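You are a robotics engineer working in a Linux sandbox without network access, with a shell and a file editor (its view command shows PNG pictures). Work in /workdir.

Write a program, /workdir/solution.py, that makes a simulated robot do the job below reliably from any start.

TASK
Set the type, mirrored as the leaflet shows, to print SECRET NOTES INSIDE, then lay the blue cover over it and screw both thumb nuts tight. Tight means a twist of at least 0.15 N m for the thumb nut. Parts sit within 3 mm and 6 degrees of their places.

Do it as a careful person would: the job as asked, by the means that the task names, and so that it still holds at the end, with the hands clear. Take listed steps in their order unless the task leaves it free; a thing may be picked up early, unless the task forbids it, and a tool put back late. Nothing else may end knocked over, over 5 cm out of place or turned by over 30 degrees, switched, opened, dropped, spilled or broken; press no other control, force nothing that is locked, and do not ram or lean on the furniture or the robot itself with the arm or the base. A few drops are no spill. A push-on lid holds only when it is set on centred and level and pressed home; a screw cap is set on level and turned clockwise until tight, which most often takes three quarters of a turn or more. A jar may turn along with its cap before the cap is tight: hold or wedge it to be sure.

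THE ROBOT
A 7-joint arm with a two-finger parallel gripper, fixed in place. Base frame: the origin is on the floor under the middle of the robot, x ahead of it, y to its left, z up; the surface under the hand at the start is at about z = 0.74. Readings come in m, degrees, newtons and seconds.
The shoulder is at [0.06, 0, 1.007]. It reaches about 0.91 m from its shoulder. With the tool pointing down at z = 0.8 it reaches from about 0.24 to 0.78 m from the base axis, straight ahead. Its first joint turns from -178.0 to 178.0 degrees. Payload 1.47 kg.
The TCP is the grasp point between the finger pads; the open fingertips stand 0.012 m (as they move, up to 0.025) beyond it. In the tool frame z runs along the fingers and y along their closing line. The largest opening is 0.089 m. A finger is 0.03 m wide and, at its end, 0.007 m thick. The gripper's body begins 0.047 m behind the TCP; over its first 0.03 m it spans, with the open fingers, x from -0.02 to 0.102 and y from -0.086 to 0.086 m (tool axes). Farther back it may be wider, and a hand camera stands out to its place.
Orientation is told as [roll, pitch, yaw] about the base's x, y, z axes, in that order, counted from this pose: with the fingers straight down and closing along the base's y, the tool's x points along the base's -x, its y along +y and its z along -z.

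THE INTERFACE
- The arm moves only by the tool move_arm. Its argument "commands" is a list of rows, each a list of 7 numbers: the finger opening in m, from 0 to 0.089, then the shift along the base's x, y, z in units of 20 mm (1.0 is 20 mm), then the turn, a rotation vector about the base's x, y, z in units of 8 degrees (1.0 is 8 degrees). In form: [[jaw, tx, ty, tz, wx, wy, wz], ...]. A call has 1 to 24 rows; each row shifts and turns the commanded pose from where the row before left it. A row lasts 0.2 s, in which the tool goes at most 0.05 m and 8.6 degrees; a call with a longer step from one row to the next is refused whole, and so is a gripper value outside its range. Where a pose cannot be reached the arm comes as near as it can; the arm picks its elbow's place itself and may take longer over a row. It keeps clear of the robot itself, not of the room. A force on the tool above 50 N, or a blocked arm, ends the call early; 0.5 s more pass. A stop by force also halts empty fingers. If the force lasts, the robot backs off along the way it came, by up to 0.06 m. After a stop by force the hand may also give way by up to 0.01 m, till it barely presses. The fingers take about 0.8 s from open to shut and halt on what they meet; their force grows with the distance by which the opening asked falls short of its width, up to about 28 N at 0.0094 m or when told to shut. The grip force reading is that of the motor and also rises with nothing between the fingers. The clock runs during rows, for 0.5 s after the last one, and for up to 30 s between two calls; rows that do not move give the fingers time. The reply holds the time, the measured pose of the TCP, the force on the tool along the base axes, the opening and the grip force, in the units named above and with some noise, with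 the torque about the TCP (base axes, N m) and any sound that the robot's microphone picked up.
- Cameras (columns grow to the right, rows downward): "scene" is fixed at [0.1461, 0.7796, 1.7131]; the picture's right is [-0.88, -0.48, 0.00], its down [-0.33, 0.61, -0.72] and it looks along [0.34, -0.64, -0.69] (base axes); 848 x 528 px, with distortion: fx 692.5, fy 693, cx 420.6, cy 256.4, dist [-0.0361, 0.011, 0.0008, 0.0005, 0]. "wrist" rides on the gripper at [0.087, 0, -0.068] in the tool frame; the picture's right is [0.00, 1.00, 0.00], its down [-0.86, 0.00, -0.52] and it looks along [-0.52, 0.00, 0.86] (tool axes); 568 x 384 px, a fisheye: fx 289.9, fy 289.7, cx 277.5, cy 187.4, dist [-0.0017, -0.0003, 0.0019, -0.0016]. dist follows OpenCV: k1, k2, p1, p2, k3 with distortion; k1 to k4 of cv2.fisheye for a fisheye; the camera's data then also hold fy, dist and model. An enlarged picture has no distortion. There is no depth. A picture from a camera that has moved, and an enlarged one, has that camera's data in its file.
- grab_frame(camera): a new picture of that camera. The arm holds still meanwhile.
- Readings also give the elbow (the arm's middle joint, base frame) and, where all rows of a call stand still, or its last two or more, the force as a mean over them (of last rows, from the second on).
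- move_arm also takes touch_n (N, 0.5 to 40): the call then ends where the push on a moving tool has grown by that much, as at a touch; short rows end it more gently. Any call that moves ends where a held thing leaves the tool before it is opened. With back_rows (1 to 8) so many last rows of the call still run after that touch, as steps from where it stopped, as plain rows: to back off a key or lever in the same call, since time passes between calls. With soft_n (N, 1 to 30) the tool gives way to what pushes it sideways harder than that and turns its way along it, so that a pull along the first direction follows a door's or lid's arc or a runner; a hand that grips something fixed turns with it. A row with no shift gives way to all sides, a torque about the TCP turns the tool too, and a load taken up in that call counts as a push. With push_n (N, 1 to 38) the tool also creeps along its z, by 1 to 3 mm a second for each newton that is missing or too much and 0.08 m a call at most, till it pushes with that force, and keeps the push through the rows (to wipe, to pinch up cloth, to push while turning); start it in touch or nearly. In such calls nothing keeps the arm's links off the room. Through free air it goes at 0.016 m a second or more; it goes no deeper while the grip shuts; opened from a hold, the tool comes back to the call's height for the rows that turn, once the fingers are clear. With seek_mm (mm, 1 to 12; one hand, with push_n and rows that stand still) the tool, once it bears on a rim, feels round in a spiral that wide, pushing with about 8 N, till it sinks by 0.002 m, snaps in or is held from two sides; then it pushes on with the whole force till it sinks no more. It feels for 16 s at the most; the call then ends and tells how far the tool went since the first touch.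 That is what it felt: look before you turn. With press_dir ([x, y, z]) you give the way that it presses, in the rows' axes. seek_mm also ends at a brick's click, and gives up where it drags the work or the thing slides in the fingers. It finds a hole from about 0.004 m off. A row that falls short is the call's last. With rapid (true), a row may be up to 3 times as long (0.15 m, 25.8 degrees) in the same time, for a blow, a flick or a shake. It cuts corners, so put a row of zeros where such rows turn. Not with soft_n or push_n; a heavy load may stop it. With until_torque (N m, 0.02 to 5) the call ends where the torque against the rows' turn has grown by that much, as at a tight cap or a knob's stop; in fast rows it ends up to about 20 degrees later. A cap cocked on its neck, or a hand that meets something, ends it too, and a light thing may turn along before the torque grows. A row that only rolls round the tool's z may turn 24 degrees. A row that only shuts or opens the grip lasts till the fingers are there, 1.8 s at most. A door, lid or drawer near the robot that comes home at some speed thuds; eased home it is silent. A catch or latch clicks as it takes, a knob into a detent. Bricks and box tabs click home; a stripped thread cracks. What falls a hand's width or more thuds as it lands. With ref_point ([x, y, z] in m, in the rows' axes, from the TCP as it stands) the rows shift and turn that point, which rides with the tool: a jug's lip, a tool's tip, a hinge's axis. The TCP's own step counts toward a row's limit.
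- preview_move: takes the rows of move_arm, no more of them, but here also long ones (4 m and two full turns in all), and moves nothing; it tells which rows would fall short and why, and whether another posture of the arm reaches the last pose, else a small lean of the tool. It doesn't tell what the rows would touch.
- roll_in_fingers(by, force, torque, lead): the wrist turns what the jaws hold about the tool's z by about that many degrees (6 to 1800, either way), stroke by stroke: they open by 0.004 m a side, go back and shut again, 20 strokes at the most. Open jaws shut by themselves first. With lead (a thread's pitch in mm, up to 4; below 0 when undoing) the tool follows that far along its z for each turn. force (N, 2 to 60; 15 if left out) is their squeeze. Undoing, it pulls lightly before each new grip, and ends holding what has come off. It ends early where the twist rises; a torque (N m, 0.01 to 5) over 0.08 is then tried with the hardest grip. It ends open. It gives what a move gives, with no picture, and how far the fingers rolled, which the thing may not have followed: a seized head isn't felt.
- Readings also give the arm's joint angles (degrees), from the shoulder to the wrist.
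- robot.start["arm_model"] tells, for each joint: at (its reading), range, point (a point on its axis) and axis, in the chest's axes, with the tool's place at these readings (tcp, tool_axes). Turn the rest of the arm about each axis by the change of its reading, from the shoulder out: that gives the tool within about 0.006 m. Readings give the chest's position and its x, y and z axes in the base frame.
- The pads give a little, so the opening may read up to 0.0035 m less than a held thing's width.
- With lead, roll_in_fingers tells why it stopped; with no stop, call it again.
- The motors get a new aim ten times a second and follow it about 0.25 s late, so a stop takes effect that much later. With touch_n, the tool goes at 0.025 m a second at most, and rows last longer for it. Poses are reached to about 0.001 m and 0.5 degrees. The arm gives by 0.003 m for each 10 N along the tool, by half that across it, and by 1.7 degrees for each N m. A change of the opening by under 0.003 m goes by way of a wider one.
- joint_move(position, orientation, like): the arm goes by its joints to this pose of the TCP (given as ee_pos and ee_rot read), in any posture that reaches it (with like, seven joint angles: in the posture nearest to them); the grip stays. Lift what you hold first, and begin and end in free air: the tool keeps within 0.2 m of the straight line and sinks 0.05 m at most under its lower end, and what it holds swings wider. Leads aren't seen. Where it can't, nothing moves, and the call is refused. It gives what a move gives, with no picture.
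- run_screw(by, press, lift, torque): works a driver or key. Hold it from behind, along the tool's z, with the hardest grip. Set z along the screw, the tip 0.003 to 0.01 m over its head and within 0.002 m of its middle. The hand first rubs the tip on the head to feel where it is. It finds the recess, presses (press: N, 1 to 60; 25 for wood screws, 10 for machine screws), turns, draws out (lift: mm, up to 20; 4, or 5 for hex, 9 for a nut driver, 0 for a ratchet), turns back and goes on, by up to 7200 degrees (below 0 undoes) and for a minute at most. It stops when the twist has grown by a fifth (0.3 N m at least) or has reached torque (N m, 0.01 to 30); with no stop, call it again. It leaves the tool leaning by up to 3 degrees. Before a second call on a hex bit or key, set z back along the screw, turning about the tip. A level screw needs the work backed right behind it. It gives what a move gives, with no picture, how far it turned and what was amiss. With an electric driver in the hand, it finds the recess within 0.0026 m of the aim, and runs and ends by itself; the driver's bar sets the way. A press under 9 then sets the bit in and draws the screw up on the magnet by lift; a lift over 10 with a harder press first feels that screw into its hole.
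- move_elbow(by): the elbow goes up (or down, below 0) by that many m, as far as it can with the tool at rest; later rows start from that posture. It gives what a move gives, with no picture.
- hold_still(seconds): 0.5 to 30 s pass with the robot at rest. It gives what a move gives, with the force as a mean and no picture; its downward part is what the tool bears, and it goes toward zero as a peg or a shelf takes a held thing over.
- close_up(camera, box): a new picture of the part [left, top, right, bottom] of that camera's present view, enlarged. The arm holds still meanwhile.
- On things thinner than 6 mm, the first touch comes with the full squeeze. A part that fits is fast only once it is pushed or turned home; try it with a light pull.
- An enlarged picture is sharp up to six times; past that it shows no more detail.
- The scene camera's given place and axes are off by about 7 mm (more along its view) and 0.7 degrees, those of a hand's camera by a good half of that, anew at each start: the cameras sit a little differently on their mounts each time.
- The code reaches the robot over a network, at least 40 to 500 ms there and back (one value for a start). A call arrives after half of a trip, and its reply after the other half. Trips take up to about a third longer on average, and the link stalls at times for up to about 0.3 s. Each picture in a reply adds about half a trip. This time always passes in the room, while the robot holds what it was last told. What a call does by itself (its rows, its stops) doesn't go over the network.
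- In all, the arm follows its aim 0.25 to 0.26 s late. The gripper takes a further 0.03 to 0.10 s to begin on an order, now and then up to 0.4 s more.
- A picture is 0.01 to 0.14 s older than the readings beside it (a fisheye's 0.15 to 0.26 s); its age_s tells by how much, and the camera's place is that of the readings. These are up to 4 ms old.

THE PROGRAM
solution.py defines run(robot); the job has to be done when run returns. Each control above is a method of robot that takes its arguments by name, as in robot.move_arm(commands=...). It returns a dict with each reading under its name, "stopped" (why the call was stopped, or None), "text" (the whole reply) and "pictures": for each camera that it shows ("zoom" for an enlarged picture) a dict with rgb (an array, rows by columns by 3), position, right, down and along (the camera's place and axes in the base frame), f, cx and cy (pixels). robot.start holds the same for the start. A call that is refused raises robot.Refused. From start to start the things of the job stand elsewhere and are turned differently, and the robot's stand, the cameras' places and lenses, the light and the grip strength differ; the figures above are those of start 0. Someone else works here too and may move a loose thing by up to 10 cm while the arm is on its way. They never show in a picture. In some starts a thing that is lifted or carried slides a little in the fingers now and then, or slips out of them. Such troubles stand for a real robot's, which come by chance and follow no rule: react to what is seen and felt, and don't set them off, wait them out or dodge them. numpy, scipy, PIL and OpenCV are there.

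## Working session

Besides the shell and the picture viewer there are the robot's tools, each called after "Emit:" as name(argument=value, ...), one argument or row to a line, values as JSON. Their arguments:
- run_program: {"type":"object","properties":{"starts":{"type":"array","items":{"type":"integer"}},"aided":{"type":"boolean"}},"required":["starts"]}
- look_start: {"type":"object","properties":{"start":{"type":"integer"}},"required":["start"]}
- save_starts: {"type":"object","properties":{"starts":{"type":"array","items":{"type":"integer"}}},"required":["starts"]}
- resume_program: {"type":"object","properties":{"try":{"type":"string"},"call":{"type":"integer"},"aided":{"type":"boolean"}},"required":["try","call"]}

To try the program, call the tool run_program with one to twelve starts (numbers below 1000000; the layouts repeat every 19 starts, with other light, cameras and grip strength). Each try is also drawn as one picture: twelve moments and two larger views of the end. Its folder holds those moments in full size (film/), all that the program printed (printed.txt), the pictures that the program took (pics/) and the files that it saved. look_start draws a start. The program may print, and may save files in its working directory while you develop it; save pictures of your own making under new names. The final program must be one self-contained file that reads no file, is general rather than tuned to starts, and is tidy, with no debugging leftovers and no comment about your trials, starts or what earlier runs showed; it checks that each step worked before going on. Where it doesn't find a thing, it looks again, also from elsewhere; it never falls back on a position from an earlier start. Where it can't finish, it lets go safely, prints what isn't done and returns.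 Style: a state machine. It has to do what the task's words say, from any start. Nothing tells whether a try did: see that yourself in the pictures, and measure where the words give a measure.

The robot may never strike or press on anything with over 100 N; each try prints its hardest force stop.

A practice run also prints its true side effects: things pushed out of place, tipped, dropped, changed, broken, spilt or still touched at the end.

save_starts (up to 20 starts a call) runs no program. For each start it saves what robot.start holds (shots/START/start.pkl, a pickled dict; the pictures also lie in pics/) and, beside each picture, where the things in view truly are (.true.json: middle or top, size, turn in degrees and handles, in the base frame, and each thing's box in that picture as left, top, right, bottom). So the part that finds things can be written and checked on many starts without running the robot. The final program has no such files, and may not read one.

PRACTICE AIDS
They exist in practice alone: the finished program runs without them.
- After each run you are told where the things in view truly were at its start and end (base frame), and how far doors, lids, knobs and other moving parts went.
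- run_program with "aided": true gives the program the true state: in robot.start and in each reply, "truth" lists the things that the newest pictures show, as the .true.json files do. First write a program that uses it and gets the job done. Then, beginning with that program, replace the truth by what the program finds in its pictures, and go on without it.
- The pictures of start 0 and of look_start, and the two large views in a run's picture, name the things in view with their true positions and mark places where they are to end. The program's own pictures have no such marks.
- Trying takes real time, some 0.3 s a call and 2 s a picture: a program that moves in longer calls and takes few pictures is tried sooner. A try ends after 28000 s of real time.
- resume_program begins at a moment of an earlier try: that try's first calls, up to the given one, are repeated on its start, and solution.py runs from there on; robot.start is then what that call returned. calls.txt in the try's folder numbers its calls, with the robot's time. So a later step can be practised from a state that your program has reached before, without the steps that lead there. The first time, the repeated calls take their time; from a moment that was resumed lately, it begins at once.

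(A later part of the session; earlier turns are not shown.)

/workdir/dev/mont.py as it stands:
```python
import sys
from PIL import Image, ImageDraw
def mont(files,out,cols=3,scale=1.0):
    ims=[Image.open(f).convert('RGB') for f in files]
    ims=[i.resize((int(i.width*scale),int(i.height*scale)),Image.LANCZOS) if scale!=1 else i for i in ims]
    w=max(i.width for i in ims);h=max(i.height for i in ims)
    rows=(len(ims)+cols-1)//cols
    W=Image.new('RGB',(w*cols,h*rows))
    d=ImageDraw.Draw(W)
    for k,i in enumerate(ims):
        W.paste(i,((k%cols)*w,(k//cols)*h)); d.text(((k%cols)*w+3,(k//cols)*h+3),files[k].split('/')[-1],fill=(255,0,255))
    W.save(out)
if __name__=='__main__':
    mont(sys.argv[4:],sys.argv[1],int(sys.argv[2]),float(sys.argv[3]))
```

```bash
cd /workdir && cat src/e_job.py src/f_rest.py; cat dev/x3.py
```

```text
# ---------------------------------------------------------------- the job

class Stuck(Exception):
    """The job cannot go on."""


class Job:
    """The state machine: each state is a method that returns the next one."""

    def __init__(self, robot):
        self.arm, self.world = Arm(robot), World()
        self.tries = Counter()
        self.far_view = self.target = self.grasp = self.hold = None
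        self.covered = False
        self.tight = []

    def run(self):
        state = self.locate
        try:
            while state:
                log("STATE", state.__name__, round(time.time() - self.t0), self.target and (self.target.kind, place_of(self.target.pose).round(4).tolist(), round(yaw_of(self.target.pose))))  #DBG
                state = state()
        except (Stuck, self.arm.robot.Refused) as reason:
            self.give_up(reason)
    t0 = time.time()  #DBG

    def attempt(self, what, limit):
        """Count a try at the present step; gives how many came before it."""
        key = (what, len(self.world.set_cells), self.covered, len(self.tight))
        self.tries[key] += 1
        if self.tries[key] > limit:
            raise Stuck(f"could not {what}")
        return self.tries[key] - 1

    # -- moving and looking

    def travel(self, goal, rest=1):
        """Go over the things to a pose; False if the hand didn't get there. High poses near the
        base are reached by the joints, since straight moves there turn the shoulder over."""
        arm, world = self.arm, self.world
        opening = max(arm.width, arm.jaw)
        ends = np.array([place_of(arm.pose), place_of(goal)])
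        gates = []
        if arm.is_tangled():
            gates = [(frame((x, 0, world.table + 0.29), 180),) * 2 for x in (0.54, 0.48, 0.6)]
        elif ends[:, 2].max() > world.table + GATE_HEIGHT and np.hypot(*ends.T[:2]).min() < GATE_REACH:
            gates = [(world.gate(arm.aim), world.gate(goal))]
        for leave, enter in gates:
            if np.linalg.norm(step_from(arm.aim, leave)[0]) > 0.002:
                arm.follow(world.route(arm.aim, leave, opening))
            arm.mind_elbow(0.02 if arm.is_tangled() else 0.14)
            with suppress(arm.robot.Refused):
                arm.jump(enter)
                break
        arm.mind_elbow(0.14)
        return arm.follow(world.route(arm.aim, goal, opening), rest)

    def rise(self):
        pose = self.arm.aim
        goal = frame((*pose[:2, 3], max(pose[2, 3], self.world.table + CARRY)), yaw_of(pose), pitch_of(pose))
        return self.arm.go(goal, rest=1)

    def look_down(self, x, y, height=0.33, pitch=25, half=142):
        """A picture of the table around a place, or as near to it as the arm gets."""
        point = np.array([x, y, self.world.table + 0.02])
        pose = camera_over([x + 0.004 * (20 - pitch), y, self.world.table + height], 180, pitch)
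        while ((not reachable(pose) or gap(pose, OPEN, self.world.leaflet) < 0.03)
               and np.hypot(*pose[:2, 3]) > 0.35):
            pose = shifted(pose, -0.02 * place_of(pose) * [1, 1, 0])
        self.travel(pose, rest=2)
        return self.arm.look(point, half)

    def hide_type(self, view):
        if self.covered:
            for half in (COVER_BODY, COVER_TAB):
                view.hide(apply(self.world.plate, slab(np.add(half, 0.001), COVER_SEAT, COVER_SEAT + COVER_THICK, 1)))
        for index in self.world.set_cells:
            view.hide(block_corners(self.world.cell(index))[4:] + 0.007 * UP * (np.arange(20) < 4)[:, None])

    def track_plate(self, view):
        """Bring the plate's pose up to date; False if it isn't where it was."""
        self.hide_type(view)
        pose, share = fit_plate(view, self.world.plate)
        log("plate", place_of(pose)[:2] * 1000, yaw_of(pose), "share", share)  #DBG
        if share > 0.45:
            self.world.plate = pose
        return share > 0.45

    def refind_plate(self):
        """Look for the plate from above, around where it was."""
        world = self.world
        x, y, _ = place_of(world.plate)
        for dx, dy in ((0, 0), (-0.08, 0.1), (-0.08, -0.1)):
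            view = self.look_down(x + dx, y + dy, pitch=40, half=190)
            view.hide(world.leaflet)
            pose, _ = find_plate(view, world.table, (x, y), 0.28, yaw_of(world.plate), 50)
            before, world.plate = world.plate, pose
            if self.track_plate(view):
                return
            world.plate = before
        raise Stuck("the plate is not to be seen")

    def notice(self, view):
        """Note the loose things in a picture."""
        world = self.world
        things = find_blocks(view, world.table) + find_nuts(view, world.table)
        things = [thing for thing in things
                  if (abs(apply(inverse(world.plate), place_of(thing.pose))[:2]) > PLATE_HALF).any()]
        log("seen", [(t.kind, *place_of(t.pose)[:2].round(4).tolist(), round(yaw_of(t.pose), 1), round(float(t.score), 3)) for t in things])  #DBG
        world.learn(things)
        return things

    # -- states: getting to know the table

    def locate(self):
        """Find the leaflet, which is in the way, and the plate."""
        arm, world = self.arm, self.world
        side = (0.05, 0.25, -0.2, 0.05)[self.attempt("find the plate", 4)]
        arm.jump(camera_over([0.52, side, world.table + 0.44], 180, 55))
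        picture = arm.look().picture
        rgb = np.float32(picture["rgb"][180:300, 120:450]).reshape(-1, 3) + 1
        arm.white = np.median(rgb / rgb.mean(1, keepdims=True), axis=0)
        self.far_view = View(picture, arm.width, arm.mount, arm.white)
        leaflet = find_leaflet(self.far_view, world.table)
        if leaflet is None:
            return self.locate
        world.leaflet = tent(leaflet)
        log("leaflet", place_of(leaflet), yaw_of(leaflet), arm.white)  #DBG
        arm.jump(camera_over([0.50, side, world.table + 0.46], 180, 31))
        view = arm.look()
        view.hide(world.leaflet[:len(world.leaflet) // 2])
        world.plate, score = find_plate(view, world.table, (0.56, side), 0.48)
        log("plate found", place_of(world.plate), yaw_of(world.plate), score)  #DBG
        return self.calibrate if score > 0.4 else self.locate

    def calibrate(self):
        """Learn from the plate how the camera sits on the hand, then measure the leaflet anew."""
        arm, world = self.arm, self.world
        middle = apply(world.plate, (0, 0, PLATE_TOP))
        views = []
        for yaw, pitch in ((90, 0), (90, 48), (180, 15), (270, 48), (270, 0)):
            sight = frame(yaw=yaw, pitch=pitch - 25)[:3, 2]
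            far, near = (camera_over(middle + reach * sight, yaw, pitch) for reach in (0.25, 0.15))
            arm.jump(far)
            views.append(arm.look(middle, 160))
            if not pitch:
                arm.feel(near, rest=2)
                views.append(arm.look(middle, 160))
                arm.go(far)
        mount, plate, share = calibrate(views, world.plate, arm.mount)
        if share < 0.4:
            return self.locate
        arm.mount, world.plate, world.table = mount, plate, plate[2, 3]
        self.far_view.set_mount(mount)
        leaflet = find_leaflet(self.far_view, world.table)
        if leaflet is not None:
            world.leaflet = tent(leaflet)
        return self.survey

    def missing(self):
        """What is still needed and not known to lie anywhere."""
        needed = Counter(letter for index, (letter, _, _) in enumerate(CELLS)
                         if index not in self.world.set_cells)
        needed.update(["nut"] * (2 - len(self.tight)) + ["cover"] * (not self.covered))
        return needed - Counter(thing.kind for thing in self.world.things)

    def spot_cover(self, view, middle, half):
        world = self.world
        pose, score = find_cover(view, world.table + COVER_REST, middle, half)
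        pose, share, _ = fit_edges(view, view.blue, pose, cover_edges, FREE, (0.005, 0.003, 0.0015), 0.01)
        log("cover", place_of(pose), yaw_of(pose), lean_of(pose), "score", score, share)  #DBG
        if score < 0.3 or share < 0.5:
            return None
        cover = Thing("cover", pose, share)
        world.learn([cover])
        world.rest = pose if world.rest is None else world.rest
        return cover

    def survey(self):
        """Look the table over, tile by tile, until all that is needed has been seen."""
        world = self.world
        turn = self.attempt("find " + ", ".join(self.missing()), 4) if self.tries["surveyed"] else 0
        self.tries["surveyed"] += 1
        self.arm.jaw = OPEN
        world.things = []
        x, y, _ = place_of(world.plate)
        if not self.covered:
            self.spot_cover(self.look_down(x + 0.08, y, 0.36, 31, 190), (x + 0.08, y), 0.3)
        columns = y + (np.arange(4) - 1.5) * 0.25 if turn % 2 == 0 else y + (np.arange(5) - 2) * 0.25
        rows = ((0.76, 33), (0.57, 22), (0.38, 14)) if turn % 2 == 0 else ((0.82, 40), (0.66, 28), (0.48, 18), (0.32, 10))
        for number, (row, pitch) in enumerate(rows):
            for column in columns[::(-1) ** number]:
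                if abs(column) < 0.66 and self.missing():
                    self.notice(self.look_down(row, column, 0.33 - 0.02 * turn, pitch))
        log("missing", dict(self.missing()))  #DBG
        return self.choose

    # -- states: taking things

    def next_cell(self):
        return min(set(range(len(CELLS))) - set(self.world.set_cells), default=None)

    def choose(self):
        """Pick the thing that comes next, and of several alike the one that is easiest to take."""
        world = self.world
        if self.next_cell() is not None:
            kind = CELLS[self.next_cell()][0]
        elif not world.type:
            return self.check_type
        elif not self.covered:
            kind = "cover"
        elif len(self.tight) < 2:
            kind = "nut"
        else:
            return self.finish
        for margin in (0.003, 0.0005):
            options = [(thing, world.grasp_for(thing, margin)) for thing in world.loose(kind)]
            options = [(thing, grasp) for thing, grasp in options if grasp]
            if options:
                self.target, self.grasp = min(options, key=lambda option: (
                    not option[1].final, apart(option[0].pose, world.plate)))
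                self.margin = margin
                return self.fetch
        return self.survey

    def fetch(self):
        """Go above the thing, look at it closely and take it."""
        arm, world, kind = self.arm, self.world, self.target.kind
        self.attempt("take " + kind, 24)
        arm.jaw = self.grasp.opening
        above = raised(self.grasp.hand, APPROACH)
        self.travel(above, rest=2)
        world.forget(self.target)
        if kind == "cover":
            seen = [self.spot_cover(arm.look(apply(above, (-0.06, 0, -0.085)), 170), place_of(self.target.pose), 0.16)]
        else:
            seen = self.notice(arm.look(place_of(self.target.pose) + 0.015 * UP, 80))
        seen = [thing for thing in seen if thing and thing.kind == kind and apart(thing.pose, self.target.pose) < 0.012]
        if not seen:
            return self.look_around
        self.target, self.grasp = seen[0], world.grasp_for(seen[0], self.margin)
        if not self.grasp:
            return self.choose
        shift, turn = step_from(above, raised(self.grasp.hand, APPROACH))
        if np.linalg.norm(shift) > 0.006 or np.linalg.norm(turn) > 6:
            return self.fetch
        log("grasp", place_of(self.grasp.hand), yaw_of(self.grasp.hand), pitch_of(self.grasp.hand), self.grasp.final)  #DBG
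        if not arm.feel(raised(self.grasp.hand, 0.002)):
            self.rise()
            return self.look_around
        arm.settle(self.grasp.hand, 0.0005 if kind in ("nut", "cover") else 0.0012, 3)
        hold = inverse(arm.pose) @ self.target.pose
        width = arm.grip(0.0)
        if not -0.004 < width - self.grasp.width < (0.002 if self.grasp.final else 0.007):
            arm.grip(self.grasp.opening)
            self.rise()
            return self.look_around
        self.hold = frame((hold[0, 3], 0, hold[2, 3]), pitch=-pitch_of(arm.pose)) @ frame(yaw=round(yaw_of(hold) / 90) * 90)
        if kind == "nut" or self.grasp.final:
            self.hold = frame((hold[0, 3], 0, hold[2, 3]), pitch=-pitch_of(arm.pose))
        world.forget(self.target)
        if not self.grasp.final:
            return self.park
        return {"cover": self.carry_cover, "nut": self.start_nut}.get(kind, self.set_block)

    def holding(self):
        return self.arm.width > self.grasp.width - 0.006

    def look_around(self):
        """The thing isn't as it was: look for it from higher up."""
        self.arm.jaw = OPEN
        x, y, _ = place_of(self.target.pose)
        view = self.look_down(x, y)
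        if self.target.kind == "cover":
            self.spot_cover(self.arm.look((x, y, self.world.table), 190), (x, y), 0.3)
        self.notice(view)
        return self.choose

    def dropped(self):
        """The thing has left the fingers: look for it below."""
        log("DROPPED", self.target.kind)  #DBG
        self.target = Thing(self.target.kind, self.arm.pose)
        self.hold = None
        self.rise()
        return self.look_around

    def park(self):
        """Put the held thing down where it can be taken the right way."""
        arm, world, kind = self.arm, self.world, self.target.kind
        self.attempt("put down " + kind, 8)
        hand = world.parking(kind, self.hold, self.grasp.opening, place_of(world.plate) * 0.3 + place_of(arm.pose) * 0.7)
        if hand is None:
            raise Stuck("there is no free place on the table")
        self.travel(raised(hand, APPROACH), rest=0)
        if self.holding():
            arm.feel(raised(hand, -0.006), 3.0, 0.004)
        if not self.holding():
            return self.dropped
        self.target = Thing(kind, frame((*place_of(hand @ self.hold)[:2], world.table), yaw_of(hand @ self.hold)))
        if arm.pose[2, 3] > hand[2, 3] + 0.012:
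            world.things.append(Thing("something", self.target.pose))
            self.rise()
            return self.park
        arm.grip(self.grasp.opening)
        self.hold = None
        world.learn([self.target])
        self.rise()
        return self.choose

    # -- states: the type

    def bring(self, hand):
        """Carry the held thing to a pose just above the plate; False if it didn't get there."""
        arm = self.arm
        if arm.pose[2, 3] > hand[2, 3] + 0.015 or apart(arm.pose, hand) > 0.015:
            if not self.travel(raised(hand, 0.03), rest=0):
                return False
        return (self.holding() and arm.feel(hand, 4.0, rest=2) and self.holding()
                and np.linalg.norm(step_from(arm.pose, hand)[1]) < 3)

    def back_off(self, state):
        """Go up and find the plate anew before another try, unless the thing has been lost."""
        if self.holding():
            self.rise()
        if self.holding():
            self.refind_plate()
        return state if self.holding() else self.dropped

    def set_block(self):
        """Stand the held block in its cell."""
        arm, world, index = self.arm, self.world, self.next_cell()
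        if self.attempt("set " + self.target.kind, 16) % 4 == 3:
            return self.park
        if not self.bring(world.cell(index) @ frame((-0.005, 0, 0.019)) @ inverse(self.hold)):
            return self.back_off(self.set_block)
        view = arm.look(apply(arm.pose @ self.hold, (-0.03, 0, 0)), 135)
        hold = fit_held_block(view, self.target.kind, self.hold)
        if hold is None or abs(pitch_of(hold)) > 20:
            return self.park
        self.hold = hold
        view.hide(block_corners(view.hand @ hold))
        if not self.track_plate(view):
            return self.back_off(self.set_block)
        if not self.insert(world.cell(index) @ inverse(hold)):
            return self.set_block if self.holding() else self.dropped
        self.target = Thing(self.target.kind, level(arm.pose @ hold, world.table + CELL_FLOOR))
        arm.grip(self.grasp.width + 0.006)
        self.hold = None
        self.rise()
        return self.check_block

    def insert(self, seated):
        """Lower the block to the floor of its cell, feeling for the cell if it meets the rim."""
        arm, depth = self.arm, PLATE_TOP - CELL_FLOOR
        ready = raised(seated, depth + 0.002)
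        if arm.feel(ready, 4.0):
            arm.settle(ready)
            log("aim error", (place_of(arm.pose) - place_of(ready)) * 1000)  #DBG
            arm.lower(depth + 0.007, 5.0)
        log("insert", (place_of(arm.pose) - place_of(seated)) * 1000)  #DBG
        rim = arm.pose[2, 3] - seated[2, 3]
        if self.holding() and 0.0025 < rim < depth + 0.002:
            arm.lower(0.008, 9.0, 0.001)
            log("press", (place_of(arm.pose) - place_of(seated)) * 1000)  #DBG
        calm = True
        if self.holding() and max(0.0025, rim - 0.004) < arm.pose[2, 3] - seated[2, 3] < depth + 0.002:
            calm = arm.seek(2.5)
            log("seek", (place_of(arm.pose) - place_of(seated)) * 1000)  #DBG
        if self.holding() and calm and arm.pose[2, 3] - seated[2, 3] < max(0.0025, rim - 0.005):
            return True
        if rim > 0.0025:
            self.hold = raised(self.hold, np.clip(depth + 0.0003 - rim, -0.008, 0.002))
        arm.send([(0.006 * UP, np.zeros(3))] * 2 + [STILL])
        arm.aim = arm.pose
        return False

    def stands(self, view, letter, near):
        """The pose of the block that stands there, or None."""
        pose, likeness = fit_letter(view, letter, near)
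        log("in cell", letter, apply(inverse(near), place_of(pose))[:2] * 1000, wrap(yaw_of(pose) - yaw_of(near)), likeness)  #DBG
        return pose if likeness > 0.85 and apart(pose, near) < 0.0025 and abs(wrap(yaw_of(pose) - yaw_of(near))) < 6 else None

    def check_block(self):
        """See that the block stands where it was left, and how far the plate has given way."""
        world, index = self.world, self.next_cell()
        view = self.arm.look(apply(world.cell(index), (-0.02, 0, 0.01)), 110)
        pose = self.stands(view, self.target.kind, self.target.pose)
        if pose is None:
            raise Stuck("a block does not stand in its cell")
        world.set_cells.append(index)
        if apart(pose, world.cell(index)) > 0.002:
            world.plate = shifted(world.plate, place_of(pose) - place_of(world.cell(index)))
        self.track_plate(view)
        return self.choose

    def check_type(self):
        """Read the whole type once more before it is covered."""
        world = self.world
        self.arm.jaw = OPEN
        self.attempt("read the type", 6)
        x, y, _ = place_of(world.plate)
        view = self.look_down(x, y, 0.24, 25, 165)
        if not self.track_plate(view):
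            self.refind_plate()
            return self.check_type
        poses = [self.stands(view, letter, world.cell(index)) for index, (letter, _, _) in enumerate(CELLS)]
        if any(pose is None for pose in poses):
            raise Stuck("the type is not right")
        world.type = [inverse(world.plate) @ pose for pose in poses]
        return self.choose

    # -- states: the cover

    def fit_held_cover(self):
        """Look at the cover in the fingers; gives the picture, or None if it isn't seen."""
        view = self.arm.look(apply(self.arm.pose @ self.hold, (0.04, 0, 0)), 170)
        fits = [fit_edges(view, view.blue, view.hand @ frame(pitch=droop) @ self.hold, cover_edges,
                          FREE, (0.004, 0.002, 0.001), 0.01) for droop in (0, -4, 4, -8)]
        pose, share, found = max(fits, key=lambda fit: fit[1])
        hold = inverse(view.hand) @ pose
        log("held cover", place_of(hold) * 1000, yaw_of(hold), pitch_of(hold), lean_of(hold), "share", share, found[3], "at", place_of(pose) * 1000, yaw_of(pose), pitch_of(pose))  #DBG
        if share < 0.5:
            return None
        self.hold = hold
        return view

    def track_type(self, view):
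        """Bring the plate's pose up to date by the letters; False if too few are where they were."""
        world, pairs = self.world, []
        for (letter, _, _), stood in zip(CELLS, world.type):
            if view.sees(apply(world.plate @ stood, FACE[::7])).all():
                pose, likeness = fit_letter(view, letter, world.plate @ stood)
                if likeness > 0.85:
                    pairs.append((place_of(stood), place_of(pose)))
        if len(pairs) < 4:
            return False
        stood, seen = np.transpose(pairs, (1, 0, 2))
        fit = least_squares(lambda x: 1000 * (apply(nudged(world.plate, x, LEVEL), stood) - seen)[:, :2].ravel(),
                            np.zeros(3), loss="cauchy", f_scale=0.3)
        log("type", len(pairs), fit.x, fit.fun.round(2))  #DBG
        world.plate = nudged(world.plate, fit.x, LEVEL)
        return True

    def cover_hand(self, height):
        """The hand pose that holds the cover so high over its seat."""
        hands = [self.world.plate @ frame((0, 0, COVER_SEAT + height), yaw) @ inverse(self.hold) for yaw in (0, 180)]
        return min(hands, key=lambda hand: abs(twist_of(hand) - twist_of(self.arm.pose)))

    def carry_cover(self):
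        """Bring the cover over the plate, high enough that it may droop."""
        if self.bring(self.cover_hand(0.045)) and self.fit_held_cover():
            return self.lay_cover
        return self.return_cover

    def lay_cover(self):
        """Lower the cover over the type and the studs."""
        arm, world = self.arm, self.world
        if self.attempt("lay the cover", 18) % 6 == 5:
            return self.return_cover
        view = arm.feel(self.cover_hand(0.027), 3.0, rest=2) and self.holding() and self.fit_held_cover()
        if not view or not self.track_type(view):
            return self.return_cover
        ready = self.cover_hand(0.0245)
        arm.feel(ready, 3.0)
        arm.settle(ready, 0.0002, 8, 0.12)
        log("aim error", step_from(ready, arm.pose)[0] * 1000, step_from(ready, arm.pose)[1])  #DBG
        arm.lower(0.027, 3.0, 0.002)
        log("cover lowered", step_from(self.cover_hand(0), arm.pose)[0] * 1000, step_from(ready, arm.pose)[1])  #DBG
        if self.holding() and self.fit_held_cover():
            highest = apply(inverse(world.plate) @ arm.pose @ self.hold, COVER_SOLID)[:, 2].max()
            log("highest", highest)  #DBG
            if highest < COVER_SEAT + COVER_THICK + 0.007:
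                arm.grip(self.grasp.opening)
                self.hold = None
                self.rise()
                return self.check_cover
        if not self.holding():
            return self.dropped
        arm.feel(raised(arm.aim, ready[2, 3] + 0.003 - arm.aim[2, 3]), 10.0)
        return self.lay_cover

    def return_cover(self):
        raise Stuck("todo: return the cover")

    def check_cover(self):
        """See that the cover lies flat on the plate."""
        world = self.world
        self.arm.jaw = OPEN
        x, y, _ = place_of(world.plate)
        view = self.look_down(x, y, 0.24, 25, 165)
        pose, share, _ = fit_edges(view, view.blue, raised(world.plate, COVER_SEAT), cover_edges, FREE,
                                   (0.005, 0.003, 0.0015), 0.01)
        self.covered = True
        self.track_plate(view)
        off = inverse(raised(world.plate, COVER_SEAT)) @ pose
        log("cover on", place_of(off) * 1000, yaw_of(off), lean_of(off), share)  #DBG
        if share > 0.5 and np.linalg.norm(place_of(off)) < 0.004 and lean_of(off) < 2.5:
            return self.choose
        self.covered = False
        raise Stuck("the cover does not lie flat")

    # -- states: the nuts

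    def next_stud(self):
        return self.world.stud(1 if 1 not in self.tight else -1)

    def nut_hand(self, height):
        """The hand pose, ready to turn clockwise, in which the TCP is so high over the stud's foot."""
        place = place_of(self.next_stud()) + height * UP
        return frame(place, azimuth(place) + 335)

    def start_nut(self):
        """Set the held nut on its stud and turn it until the thread has taken it."""
        arm, world = self.arm, self.world
        self.attempt("start a nut", 8)
        if not self.bring(self.nut_hand(STUD_TOP + 0.008) @ inverse(self.hold)):
            return self.back_off(self.start_nut)
        view = arm.look(apply(arm.pose @ self.hold, (-0.03, 0, 0)), 150)
        pose, share, found = fit_edges(view, view.tint / 200, view.hand @ self.hold, nut_edges, (0,),
                                       (0.004, 0.002, 0.0015), 0.01, 0.0006)
        log("held nut", (place_of(inverse(view.hand) @ pose) - place_of(self.hold)) * 1000, place_of(self.hold) * 1000, share, found[3])  #DBG
        if share > 0.4:
            self.hold = inverse(view.hand) @ pose
        view.hide(nut_corners(pose))
        if not self.track_plate(view):
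            return self.back_off(self.start_nut)
        seated = self.nut_hand(STUD_TOP) @ inverse(self.hold)
        if arm.feel(raised(seated, 0.003), 3.0):
            arm.settle(raised(seated, 0.003))
            log("aim error", step_from(seated, arm.pose)[0] * 1000)  #DBG
            arm.lower(0.008, 4.0, 0.001)
        log("nut touches", step_from(seated, arm.pose)[0] * 1000)  #DBG
        return self.engage

    def finish(self):
        return None

    def give_up(self, reason):
        print("Stopped:", reason)


def run(robot):
    _LOG.append(open('log.txt', 'w'))  #DBG
    Job(robot).run()

def engage(self):
    arm=self.arm
    def mean(tag,n=4):
        arm.send([STILL]*n); log(tag,arm.reply.get('mean force'),arm.reply['ft_torque'],arm.pose[2,3],twist_of(arm.pose))
    mean('rest')
    nut=arm.pose@self.hold
    arm.send([STILL]*3,push_n=6.0); mean('pushed')
    for k in range(4):
        rows=[]; a=arm.aim; piv=place_of(a@self.hold)
        poses=[frame(piv,-7.7*(i+1))@frame(-piv)@a for i in range(10)]
        arm.follow(poses,push_n=6.0); mean('turned')
    arm.send([(0.0045*UP,np.zeros(3))]); mean('pull')
    arm.send([(-0.003*UP,np.zeros(3))]); mean('back')
    arm.look(place_of(self.next_stud())+0.03*UP,70)
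    for k in range(13):
        arm.grip(0.036)
        arm.roll(335-twist_of(arm.aim))
        hand=self.nut_hand(0.047)
        arm.feel(hand,4.0,rest=1)
        if k%3==0 or k>8:
            view=arm.look(apply(hand,(-0.03,0,-0.02)),150)
            pose,share,found=max([fit_edges(view,view.tint/200,raised(self.nut_hand(0),z),nut_edges,(1,2),(0.004,0.002,0.0015),0.01,0.0006) for z in (0.03,0.026,0.022,0.019)],key=lambda f:f[1])
            view.hide(nut_corners(pose)); self.track_plate(view)
            log('nut on stud',(place_of(pose)-place_of(self.next_stud()))*1000,share)
            hand=self.nut_hand(0.047)
        arm.settle(hand,0.0004,3)
        arm.grip(0.0)
        arm.send([(-0.003*UP,np.zeros(3))]); mean('pressed',2)
        if k<8:
            ok=arm.roll(25-twist_of(arm.aim),until_torque=0.12); mean('stroke',2)
        else:
            ok=True
            while ok and twist_of(arm.aim)>30:
                ok=arm.roll(max(-96,25-twist_of(arm.aim)),4.0,until_torque=0.12,push_n=15.0); mean('slow',2)
        if not ok: break
    for i in range(25):
        arm.roll(-1.5,push_n=15.0); mean('tight',2)
        if abs(arm.reply['ft_torque'][2])>0.35 or twist_of(arm.aim)<12: break
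    arm.grip(0.036); self.rise()
    self.tight.append(1 if 1 not in self.tight else -1)
    x,y,_=place_of(self.world.plate); v=self.look_down(x,y,0.24,25,165); self.track_plate(v)
    return self.choose
Job.engage=engage
```

```bash
cd /workdir && cat dev/lg.sh; grep -nE "^(rest|pushed|turned|pull|back|nut on|pressed|stroke|slow|tight|nut touches|held nut|STATE)" runs/019_start1/log.txt | tail -110 | cut -c1-150; cat runs/019_start1/printed.txt | tail; ls runs/019_start1
```

```text
#!/bin/bash
# condensed log: dev/lg.sh run  [from-line]
sed 's/np.float64//g; s/np.int64//g' runs/$1/log.txt | grep -v '^   #' | grep -v '^seen' | awk '{printf "%s | ", $0} /^STATE choose/{printf "\n"} END{print ""}' | sed 's/STATE //g' | cut -c1-${2:-900}
2:STATE locate 0 None
12:STATE calibrate 20 None
36:STATE survey 63 None
71:STATE choose 114 None
72:STATE _ct 114 None
78:STATE choose 121 None
79:STATE fetch 121 ('cover', [0.7119, 0.0804, 0.751], -90)
90:STATE carry_cover 137 ('cover', [0.7112, 0.0802, 0.7522], -90)
95:STATE lay_cover 147 ('cover', [0.7112, 0.0802, 0.7522], -90)
116:STATE check_cover 176 ('cover', [0.7112, 0.0802, 0.7522], -90)
121:STATE choose 180 ('cover', [0.7112, 0.0802, 0.7522], -90)
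122:STATE fetch 180 ('nut', [0.6834, 0.2308, 0.7404], 0)
132:STATE start_nut 190 ('nut', [0.6846, 0.2304, 0.7404], 0)
136:held nut [-0.5153, -0.0, 0.0018] [-0.7669, 0.0, -26.9076] 0.7674 43
146:nut touches [-0.6138, 0.2551, -3.298]
147:STATE engage 213 ('nut', [0.6846, 0.2304, 0.7404], 0)
149:rest [-1.58, 1.41, 0.13] [0.08, 0.01, -0.02] 0.7961 334.7844
152:pushed [-5.06, 1.24, 6.81] [0.05, 0.07, 0.02] 0.7961 334.7844
155:turned [-1.64, 1.65, 5.03] [0.02, -0.01, 0.03] 0.7958 258.2936
158:turned [-1.69, 1.36, 5.1] [0.07, 0.09, 0.01] 0.7955 181.2625
161:turned [-2.08, -0.08, 4.89] [-0.01, 0.13, 0.0] 0.7951 104.0278
164:turned [-4.47, 0.37, 4.43] [0.02, 0.05, 0.01] 0.7948 27.0486
167:pull [-0.6, 0.64, -5.16] [-0.05, 0.04, 0.05] 0.7949 27.078
170:back [-1.09, 0.43, 1.28] [-0.07, 0.0, 0.04] 0.7948 27.0884
177:nut on stud [-1.7662, 0.3694, 27.7432] 0.6667
184:pressed [-3.26, -0.28, 6.41] [0.0, 0.08, 0.01] 0.7873 335.1457
187:stroke [-3.2, 0.03, 4.79] [-0.01, 0.05, 0.04] 0.7863 24.9241
197:pressed [-4.03, 1.76, 7.29] [0.01, 0.08, -0.02] 0.7875 335.1321
200:stroke [-1.58, 3.03, 2.27] [0.01, 0.0, 0.0] 0.7859 24.6766
208:pressed [-5.05, -1.54, 6.31] [-0.03, 0.06, -0.03] 0.7868 334.6552
211:stroke [0.81, -0.08, 0.45] [0.02, 0.04, -0.02] 0.7861 101.1648
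214:tight [-5.51, 0.63, 11.9] [-0.05, 0.18, 0.02] 0.7861 99.6648
217:tight [-6.63, 0.83, 14.25] [0.01, 0.16, 0.02] 0.7861 98.2648
220:tight [-8.08, 0.23, 15.73] [-0.04, 0.18, 0.08] 0.786 96.5648
223:tight [-6.9, 0.05, 14.14] [-0.02, 0.16, 0.1] 0.786 95.1648
226:tight [-7.85, 0.28, 15.86] [-0.02, 0.18, 0.14] 0.786 93.7648
229:tight [-6.79, 0.29, 14.07] [0.0, 0.14, 0.14] 0.786 92.3653
232:tight [-7.82, 0.64, 16.22] [0.04, 0.18, 0.13] 0.786 90.9653
235:tight [-6.98, 0.51, 13.79] [0.05, 0.15, 0.18] 0.786 89.3653
238:tight [-7.52, 0.64, 16.12] [-0.01, 0.15, 0.21] 0.786 88.1653
241:tight [-6.68, 0.16, 14.2] [-0.01, 0.17, 0.15] 0.786 86.5657
244:tight [-7.64, -0.13, 15.81] [-0.01, 0.21, 0.17] 0.786 84.9657
247:tight [-6.94, 0.17, 13.81] [0.04, 0.16, 0.16] 0.786 83.3657
250:tight [-7.84, 0.21, 16.07] [-0.03, 0.2, 0.25] 0.786 82.1657
253:tight [-6.88, 0.51, 14.3] [-0.04, 0.2, 0.18] 0.786 80.3661
256:tight [-7.63, 0.3, 15.98] [0.0, 0.2, 0.19] 0.786 78.9661
259:tight [-6.65, 0.05, 14.07] [-0.03, 0.15, 0.21] 0.786 77.4661
262:tight [-7.85, -0.05, 15.95] [-0.02, 0.18, 0.23] 0.786 76.0661
265:tight [-6.77, -0.14, 13.89] [-0.01, 0.17, 0.2] 0.786 74.4665
268:tight [-7.83, 0.5, 16.1] [-0.01, 0.21, 0.23] 0.786 72.8554
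271:tight [-6.79, 0.76, 14.03] [-0.07, 0.15, 0.24] 0.786 71.6554
274:tight [-7.92, 0.48, 15.97] [-0.01, 0.22, 0.23] 0.786 70.0554
277:tight [-6.71, 0.09, 14.13] [0.0, 0.18, 0.21] 0.786 68.6554
280:tight [-8.26, 0.0, 16.28] [-0.06, 0.17, 0.22] 0.786 66.9558
283:tight [-6.82, -0.1, 14.21] [0.02, 0.17, 0.21] 0.786 65.4558
286:tight [-7.62, 0.28, 15.72] [0.03, 0.25, 0.2] 0.786 64.0446
292:STATE choose 645 ('nut', [0.6846, 0.2304, 0.7404], 0)
293:STATE fetch 645 ('nut', [0.6061, -0.1703, 0.7404], 0)
301:STATE start_nut 654 ('nut', [0.6063, -0.1708, 0.7404], 0)
306:held nut [0.1027, -0.0, 0.0002] [0.3002, 0.0, -26.6063] 0.8571 42
316:nut touches [0.0301, -0.1057, -1.1217]
317:STATE engage 685 ('nut', [0.6063, -0.1708, 0.7404], 0)
319:rest [-0.68, 0.1, -0.75] [-0.01, 0.03, 0.0] 0.7981 335.0501
322:pushed [-4.24, -0.15, 5.7] [-0.01, 0.09, 0.03] 0.7951 335.016
325:turned [-1.95, 0.9, 4.7] [0.02, -0.03, -0.01] 0.7948 258.2012
328:turned [-0.87, 0.94, 5.37] [0.02, 0.04, 0.02] 0.7944 181.3548
331:turned [-1.89, 0.22, 4.8] [-0.04, 0.06, -0.02] 0.7942 104.3212
334:turned [-3.79, -0.36, 5.86] [-0.04, 0.05, 0.06] 0.7939 27.3969
337:pull [0.55, 0.42, -2.78] [-0.02, -0.03, 0.03] 0.7939 27.3965
340:back [-2.98, -0.57, 3.07] [-0.01, 0.06, 0.02] 0.7939 27.3969
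347:nut on stud [-0.5817, 0.2042, 27.0499] 0.697
354:pressed [-1.66, -1.33, 5.73] [-0.01, 0.04, 0.0] 0.7872 334.8152
357:stroke [0.11, 1.26, 3.88] [-0.03, 0.03, 0.05] 0.7859 25.0232
366:pressed [-2.81, -1.53, 6.08] [0.01, 0.1, -0.01] 0.7873 334.8737
369:stroke [-2.25, -0.45, 4.48] [-0.07, 0.05, 0.01] 0.7863 25.1564
379:pressed [-3.41, 0.79, 5.93] [-0.01, 0.05, 0.0] 0.7876 335.3142
382:stroke [0.57, 0.36, 0.02] [-0.04, -0.01, -0.09] 0.786 85.2773
385:tight [-5.65, -2.2, 11.82] [-0.07, 0.13, 0.14] 0.786 84.3773
388:tight [-6.68, -2.19, 13.6] [-0.07, 0.13, 0.21] 0.786 82.9708
391:tight [-7.83, -2.54, 15.75] [-0.09, 0.14, 0.16] 0.786 81.4608
394:tight [-7.11, -2.14, 13.87] [-0.06, 0.16, 0.17] 0.786 79.8643
397:tight [-7.95, -2.58, 15.83] [-0.09, 0.16, 0.23] 0.786 78.4643
400:tight [-7.09, -2.67, 13.57] [-0.1, 0.17, 0.21] 0.786 76.9578
403:tight [-7.74, -2.75, 15.86] [-0.1, 0.18, 0.21] 0.786 75.2578
406:tight [-7.07, -2.7, 13.69] [-0.1, 0.14, 0.24] 0.786 74.1613
409:tight [-7.8, -2.78, 15.29] [-0.09, 0.18, 0.26] 0.786 72.3548
412:tight [-5.66, -1.7, 14.28] [-0.13, 0.24, 0.21] 0.786 71.0548
415:tight [-5.97, -1.74, 14.59] [-0.11, 0.23, 0.23] 0.7858 69.4418
418:tight [-5.65, -2.04, 14.5] [-0.1, 0.21, 0.22] 0.7858 67.8418
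421:tight [-5.81, -1.8, 14.44] [-0.15, 0.22, 0.2] 0.7858 66.2453
424:tight [-5.65, -1.83, 14.49] [-0.15, 0.2, 0.23] 0.7858 65.0453
427:tight [-6.66, -2.01, 16.29] [-0.12, 0.28, 0.28] 0.7858 63.2488
430:tight [-5.81, -1.73, 14.37] [-0.1, 0.2, 0.23] 0.7858 61.8388
433:tight [-5.67, -1.74, 14.26] [-0.09, 0.2, 0.24] 0.7858 60.6423
436:tight [-6.39, -1.89, 16.27] [-0.13, 0.21, 0.27] 0.7858 59.0423
439:tight [-5.8, -1.89, 14.46] [-0.13, 0.21, 0.18] 0.7858 57.5458
442:tight [-5.68, -2.02, 14.38] [-0.1, 0.21, 0.24] 0.7858 55.9492
445:tight [-6.65, -1.95, 16.75] [-0.15, 0.22, 0.21] 0.7858 54.3492
448:tight [-4.26, -2.24, 14.32] [-0.13, 0.21, 0.21] 0.7857 52.5458
451:tight [-4.38, -2.41, 14.34] [-0.09, 0.2, 0.24] 0.7857 51.3458
454:tight [-5.3, -3.33, 16.23] [-0.12, 0.22, 0.27] 0.7857 50.0492
457:tight [-4.49, -2.74, 14.31] [-0.09, 0.22, 0.19] 0.7857 48.3492
463:STATE choose 1130 ('nut', [0.6063, -0.1708, 0.7404], 0)
464:STATE finish 1130 ('nut', [0.6063, -0.1708, 0.7404], 0)
calls.txt
film
film.png
log.txt
pics
printed.txt
solution.py
```

```bash
cd /workdir && nproc && free -g && ls runs | tail -30 && ls runs/019_start1/pics | tail -30
```

```text
2
               total        used        free      shared  buff/cache   available
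Mem:               3           0           3           0           0           3
Swap:              0           0           0
008_start3
008_start4
008_start5
008_start6
008_start7
008_start8
008_start9
009_start0
010_start0
011_start0
011_start1
011_start2
012_start2
013_start3
014_start0
014_start1
014_start2
014_start3
014_start6
015_start0
015_start1
015_start2
015_start3
015_start4
015_start5
016_start3
017_start1
017_start2
018_start1
019_start1
074_zoom.json
074_zoom.png
083_zoom.json
083_zoom.png
085_zoom.json
085_zoom.png
098_zoom.json
098_zoom.png
102_zoom.json
102_zoom.png
105_zoom.json
105_zoom.png
114_zoom.json
114_zoom.png
141_zoom.json
141_zoom.png
145_zoom.json
145_zoom.png
234_zoom.json
234_zoom.png
237_zoom.json
237_zoom.png
244_zoom.json
244_zoom.png
269_zoom.json
269_zoom.png
274_zoom.json
274_zoom.png
361_zoom.json
361_zoom.png
```

View /workdir/runs/019_start1/film.png

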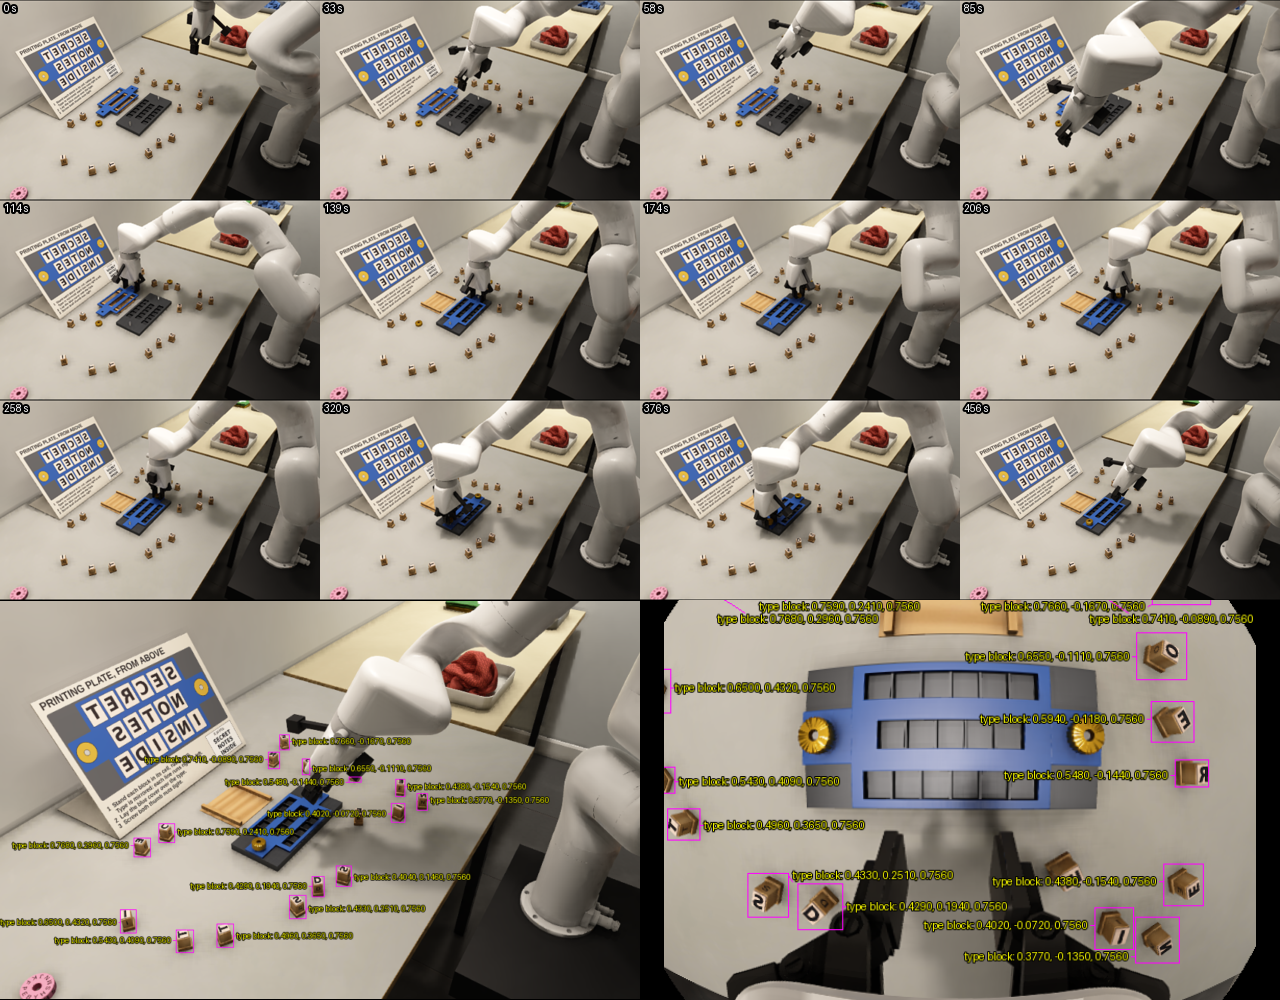

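```bash
cd /workdir && ls runs/019_start1/film; python3 dev/mont.py dev/m.png 3 0.6 runs/019_start1/pics/{105,114,141,145,234,237,269,274,361}_zoom.png; sed -n 100,116p runs/019_start1/log.txt | cut -c1-260
```

```text
00_0s.png
01_33s.png
02_58s.png
03_85s.png
04_114s.png
05_139s.png
06_174s.png
07_206s.png
08_258s.png
09_320s.png
10_376s.png
11_456s.png
   #71 t 128.0 [0.5702, -0.0134, 0.8025] [0.0, -0.3, -89.5] e [0.5, -0.0, -0.2] F [0.4, -0.3, -2.1] Tz -0.01 w 0.0419 q [-11, 22, 10, 119, -6, 40, -88]
   #72 t 129.0 [0.5696, -0.0137, 0.8024] [0.0, -0.4, -90.0] e [0.0, -0.4, 0.1] F [0.2, -0.2, -1.5] Tz -0.02 w 0.0419 q [-11, 21, 10, 119, -6, 40, -87]
   #73 t 130.1 [0.5702, -0.0136, 0.8015] [0.1, -0.5, -89.5] e [0.4, -0.5, -0.5] F [0.5, -0.1, -0.9] Tz 0.02 w 0.0419 q [-11, 22, 10, 119, -7, 40, -87]
   #74 t 131.1 [0.5704, -0.0134, 0.8011] [0.3, -0.5, -89.8] e [0.8, -0.4, -1.1] F [-0.7, -0.3, -0.7] Tz 0.02 w 0.0419 q [-11, 21, 10, 119, -7, 40, -87]
   #75 t 132.2 [0.5704, -0.0134, 0.8019] [0.3, -0.5, -89.8] e [1.1, -0.5, -0.8] F [0.1, 1.0, -0.7] Tz 0.0 w 0.0419 q [-11, 21, 10, 119, -7, 40, -87]
   #76 t 133.2 [0.5694, -0.0127, 0.8025] [0.1, -0.2, -89.8] e [0.4, 0.2, -0.2] F [0.5, 0.4, -1.8] Tz 0.0 w 0.0419 q [-12, 21, 10, 119, -6, 40, -87]
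   #77 t 134.2 [0.5698, -0.0131, 0.8017] [0.1, -0.2, -89.8] e [0.4, 0.1, -0.6] F [0.8, 0.2, -1.3] Tz -0.01 w 0.0419 q [-12, 22, 10, 119, -6, 40, -87]
   #78 t 135.3 [0.5698, -0.013, 0.8017] [0.0, -0.2, -89.8] e [0.3, 0.4, -0.7] F [0.0, -0.2, -0.5] Tz 0.0 w 0.0419 q [-12, 22, 10, 119, -6, 40, -87]
aim error [-0.1367, 0.3209, -0.1685] [0.1645, 0.1334, -0.019]
   #79 t 138.8 [0.57, -0.0139, 0.7799] [0.0, -0.2, -89.8] e [0.0, 0.0, 0.0] F [0.1, 0.8, -0.5] Tz 0.0 w 0.0419 q [-11, 24, 10, 119, -7, 37, -87] stopped in row 14: the force on the tool changed by as much as was asked; the commanded pose now lies on the row's 
cover lowered [0.0633, -0.5791, 2.5315] [0.1645, 0.1334, -0.019]
   #80 picture off [-0.2, 0.1, 0.1] opening 0.0419
held cover [-93.691, -0.0489, -21.1506] 0.0155 0.1615 0.1894 share 0.619 147 at [569.4827, 79.824, 758.5284] -89.8115 -0.0102
highest 0.0221
   #81 t 140.7 [0.5709, -0.0133, 0.7797] [0.0, -0.2, -89.8] e [0.8, 0.5, -0.2] F [-0.3, 0.4, 0.1] Tz -0.02 w 0.0556 q [-11, 24, 10, 119, -7, 37, -87]
   #82 t 141.9 [0.5712, -0.0136, 0.8355] [0.3, -0.6, -89.8] e [1.1, 0.2, 0.1] F [-1.4, 0.5, 0.3] Tz 0.01 w 0.0556 q [-12, 18, 11, 118, -6, 45, -88]
STATE check_cover 176 ('cover', [0.7112, 0.0802, 0.7522], -90)
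```

View /workdir/dev/m.png

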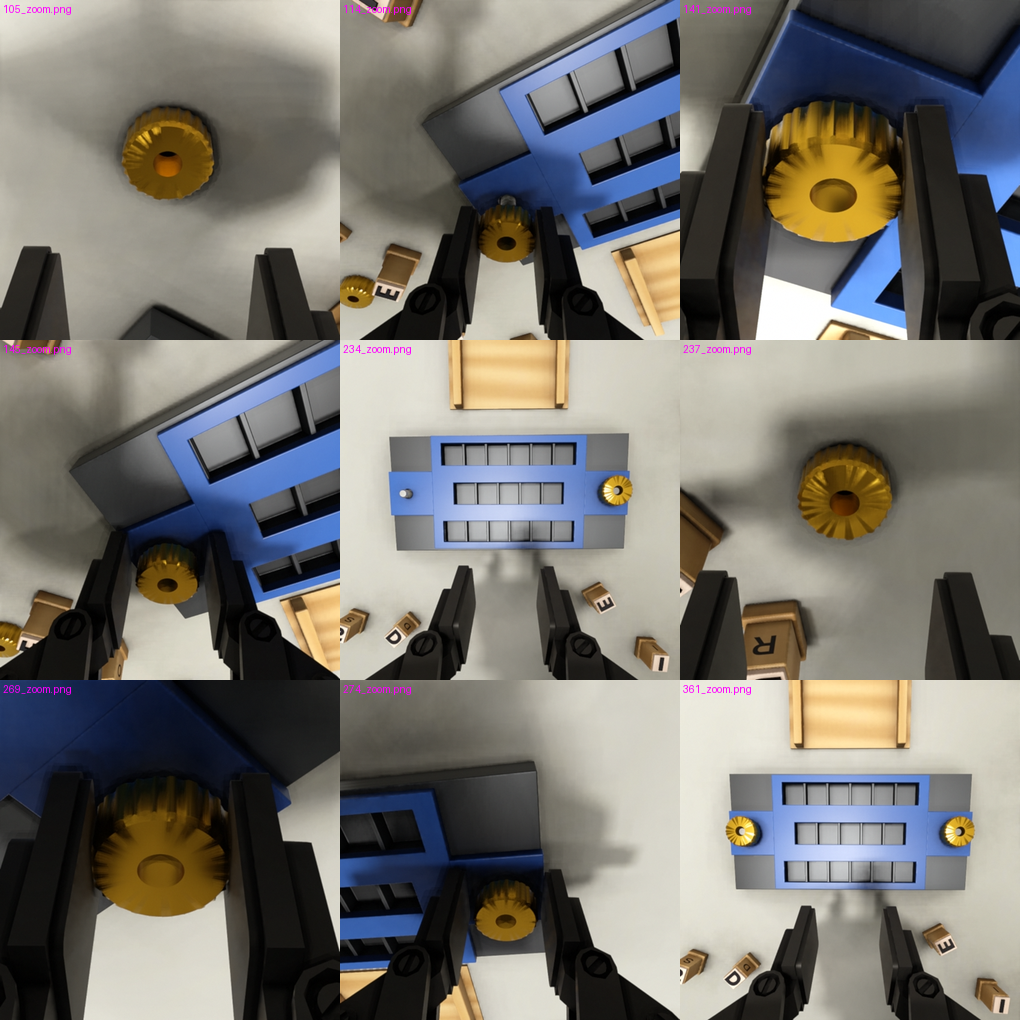

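```bash
cd /workdir && cat dev/off.py; cat dev/pairs.py; grep -E "^(calibration|plate )" runs/019_start1/log.txt; python3 - <<'E'
from PIL import Image
a=Image.open('/workdir/runs/019_start1/pics/361_zoom.png'); print(a.size)
b=Image.open('/workdir/runs/019_start1/film/11_456s.png'); print(b.size)
W=a.size[0]
s=W/340
c=Image.new('RGB',(1200,900))
c.paste(a.crop((int(35*s),int(125*s),int(95*s),int(180*s))).resize((600,550),Image.LANCZOS),(0,0))
c.paste(a.crop((int(245*s),int(125*s),int(305*s),int(180*s))).resize((600,550),Image.LANCZOS),(600,0))
w,h=b.size
c.paste(b.crop((int(w*.34),int(h*.44),int(w*.56),int(h*.72))).resize((480,350),Image.LANCZOS),(0,550))
c.save('/workdir/dev/m.png')
E
```

```text
import sys,json,glob,time,os; import numpy as np, cv2
import types
S=types.ModuleType('S'); sys.modules['S']=S
exec(''.join(open(f).read() for f in sorted(glob.glob('/workdir/src/[a-z]_*.py'))),S.__dict__)
globals().update({k:v for k,v in S.__dict__.items() if not k.startswith('__')})
def pic(path):
    d=json.load(open(path[:-4]+'.json')); d['rgb']=cv2.imread(path)[:,:,::-1].copy(); return d
def view(path,opening=0.089,mount=np.zeros(6),white=np.ones(3,np.float32)):
    return View(pic(path),opening,np.asarray(mount),np.asarray(white,np.float32))
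def white_of(path):
    rgb=pic(path)['rgb'][60:230,120:450].reshape(-1,3).astype(np.float32); w=np.median(rgb/(rgb.mean(1,keepdims=True)+1e-3),0); return w
def draw(v,pts,img=None,col=(255,0,255)):
    img=v.picture['rgb'].copy() if img is None else img
    for p in v.project(pts):
        if np.all(np.abs(p)<1e4): cv2.circle(img,(int(round(p[0]*8)),int(round(p[1]*8))),8,col,-1,cv2.LINE_AA,3)
    return img
def sheet(ims,cols,out='dev/m.png',scale=1.0):
    h=max(i.shape[0] for i in ims); w=max(i.shape[1] for i in ims)
    ims=[np.pad(i,((0,h-i.shape[0]),(0,w-i.shape[1]),(0,0))) for i in ims]
    while len(ims)%cols: ims.append(ims[0]*0)
    m=np.vstack([np.hstack(ims[k:k+cols]) for k in range(0,len(ims),cols)])
    if scale!=1: m=cv2.resize(m,None,fx=scale,fy=scale,interpolation=cv2.INTER_AREA)
    cv2.imwrite(out,m[:,:,::-1])
import re,glob,sys
def pairs(run):
    """picture files with the state they were taken in, the opening and the log lines that follow"""
    L=open(f'/workdir/runs/{run}/log.txt').read().replace('np.float64','').split('\n')
    F=sorted(f for f in glob.glob(f'/workdir/runs/{run}/pics/*.png') if '/000_' not in f); out=[]; st=''
    for i,l in enumerate(L):
        if l.startswith('STATE'): st=l
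        if ' picture o' in l: out.append((F[len(out)],st,float(l.split()[-1]),L[i+1:i+3]))
    return out
def cal(run):
    import numpy as np
    t=open(f'/workdir/runs/{run}/log.txt').read()
    m=np.array(eval(re.findall(r'calibration (\[[^]]*\])',t)[-1]))[:6]/1000
    w=eval(re.findall(r'leaflet \[[^]]*\] \S+ (\[[^]]*\])',t)[-1]); return m,w
if __name__=='__main__':
    for p in pairs(sys.argv[1]):
        if sys.argv[2] in p[1]: print(p[0].split('/')[-1],p[1][6:30],p[3][0][:90])
plate found [0.568, 0.08, 0.74] -90.0 0.642300009727478
calibration [1.76, -0.31, -2.98, 2.4, 0.74, 9.92, -0.44, 1.67, 0.44, 0.16] [0.84, 0.99, 0.91, 0.74, 0.78, 0.97, 0.99] [np.int64(211), np.int64(227), np.int64(206), np.int64(160), np.int64(206), np.int64(211), np.int64(227)] [0.5697, 0.0804, 0.7404] -89.8424
plate [569.6228, 80.3808] -89.818 share 0.8696
plate [569.6955, 80.6197] -89.8279 share 1.0
plate [569.5297, 80.613] -89.7932 share 0.7
plate [570.3469, 80.4729] -89.1673 share 0.7667
plate [571.3297, 80.5215] -89.3487 share 1.0
plate [572.034, 80.2356] -89.2622 share 0.7
plate [572.3284, 80.2596] -89.4439 share 0.7
plate [572.4438, 80.1636] -89.8802 share 1.0
(568, 568)
(640, 400)
```

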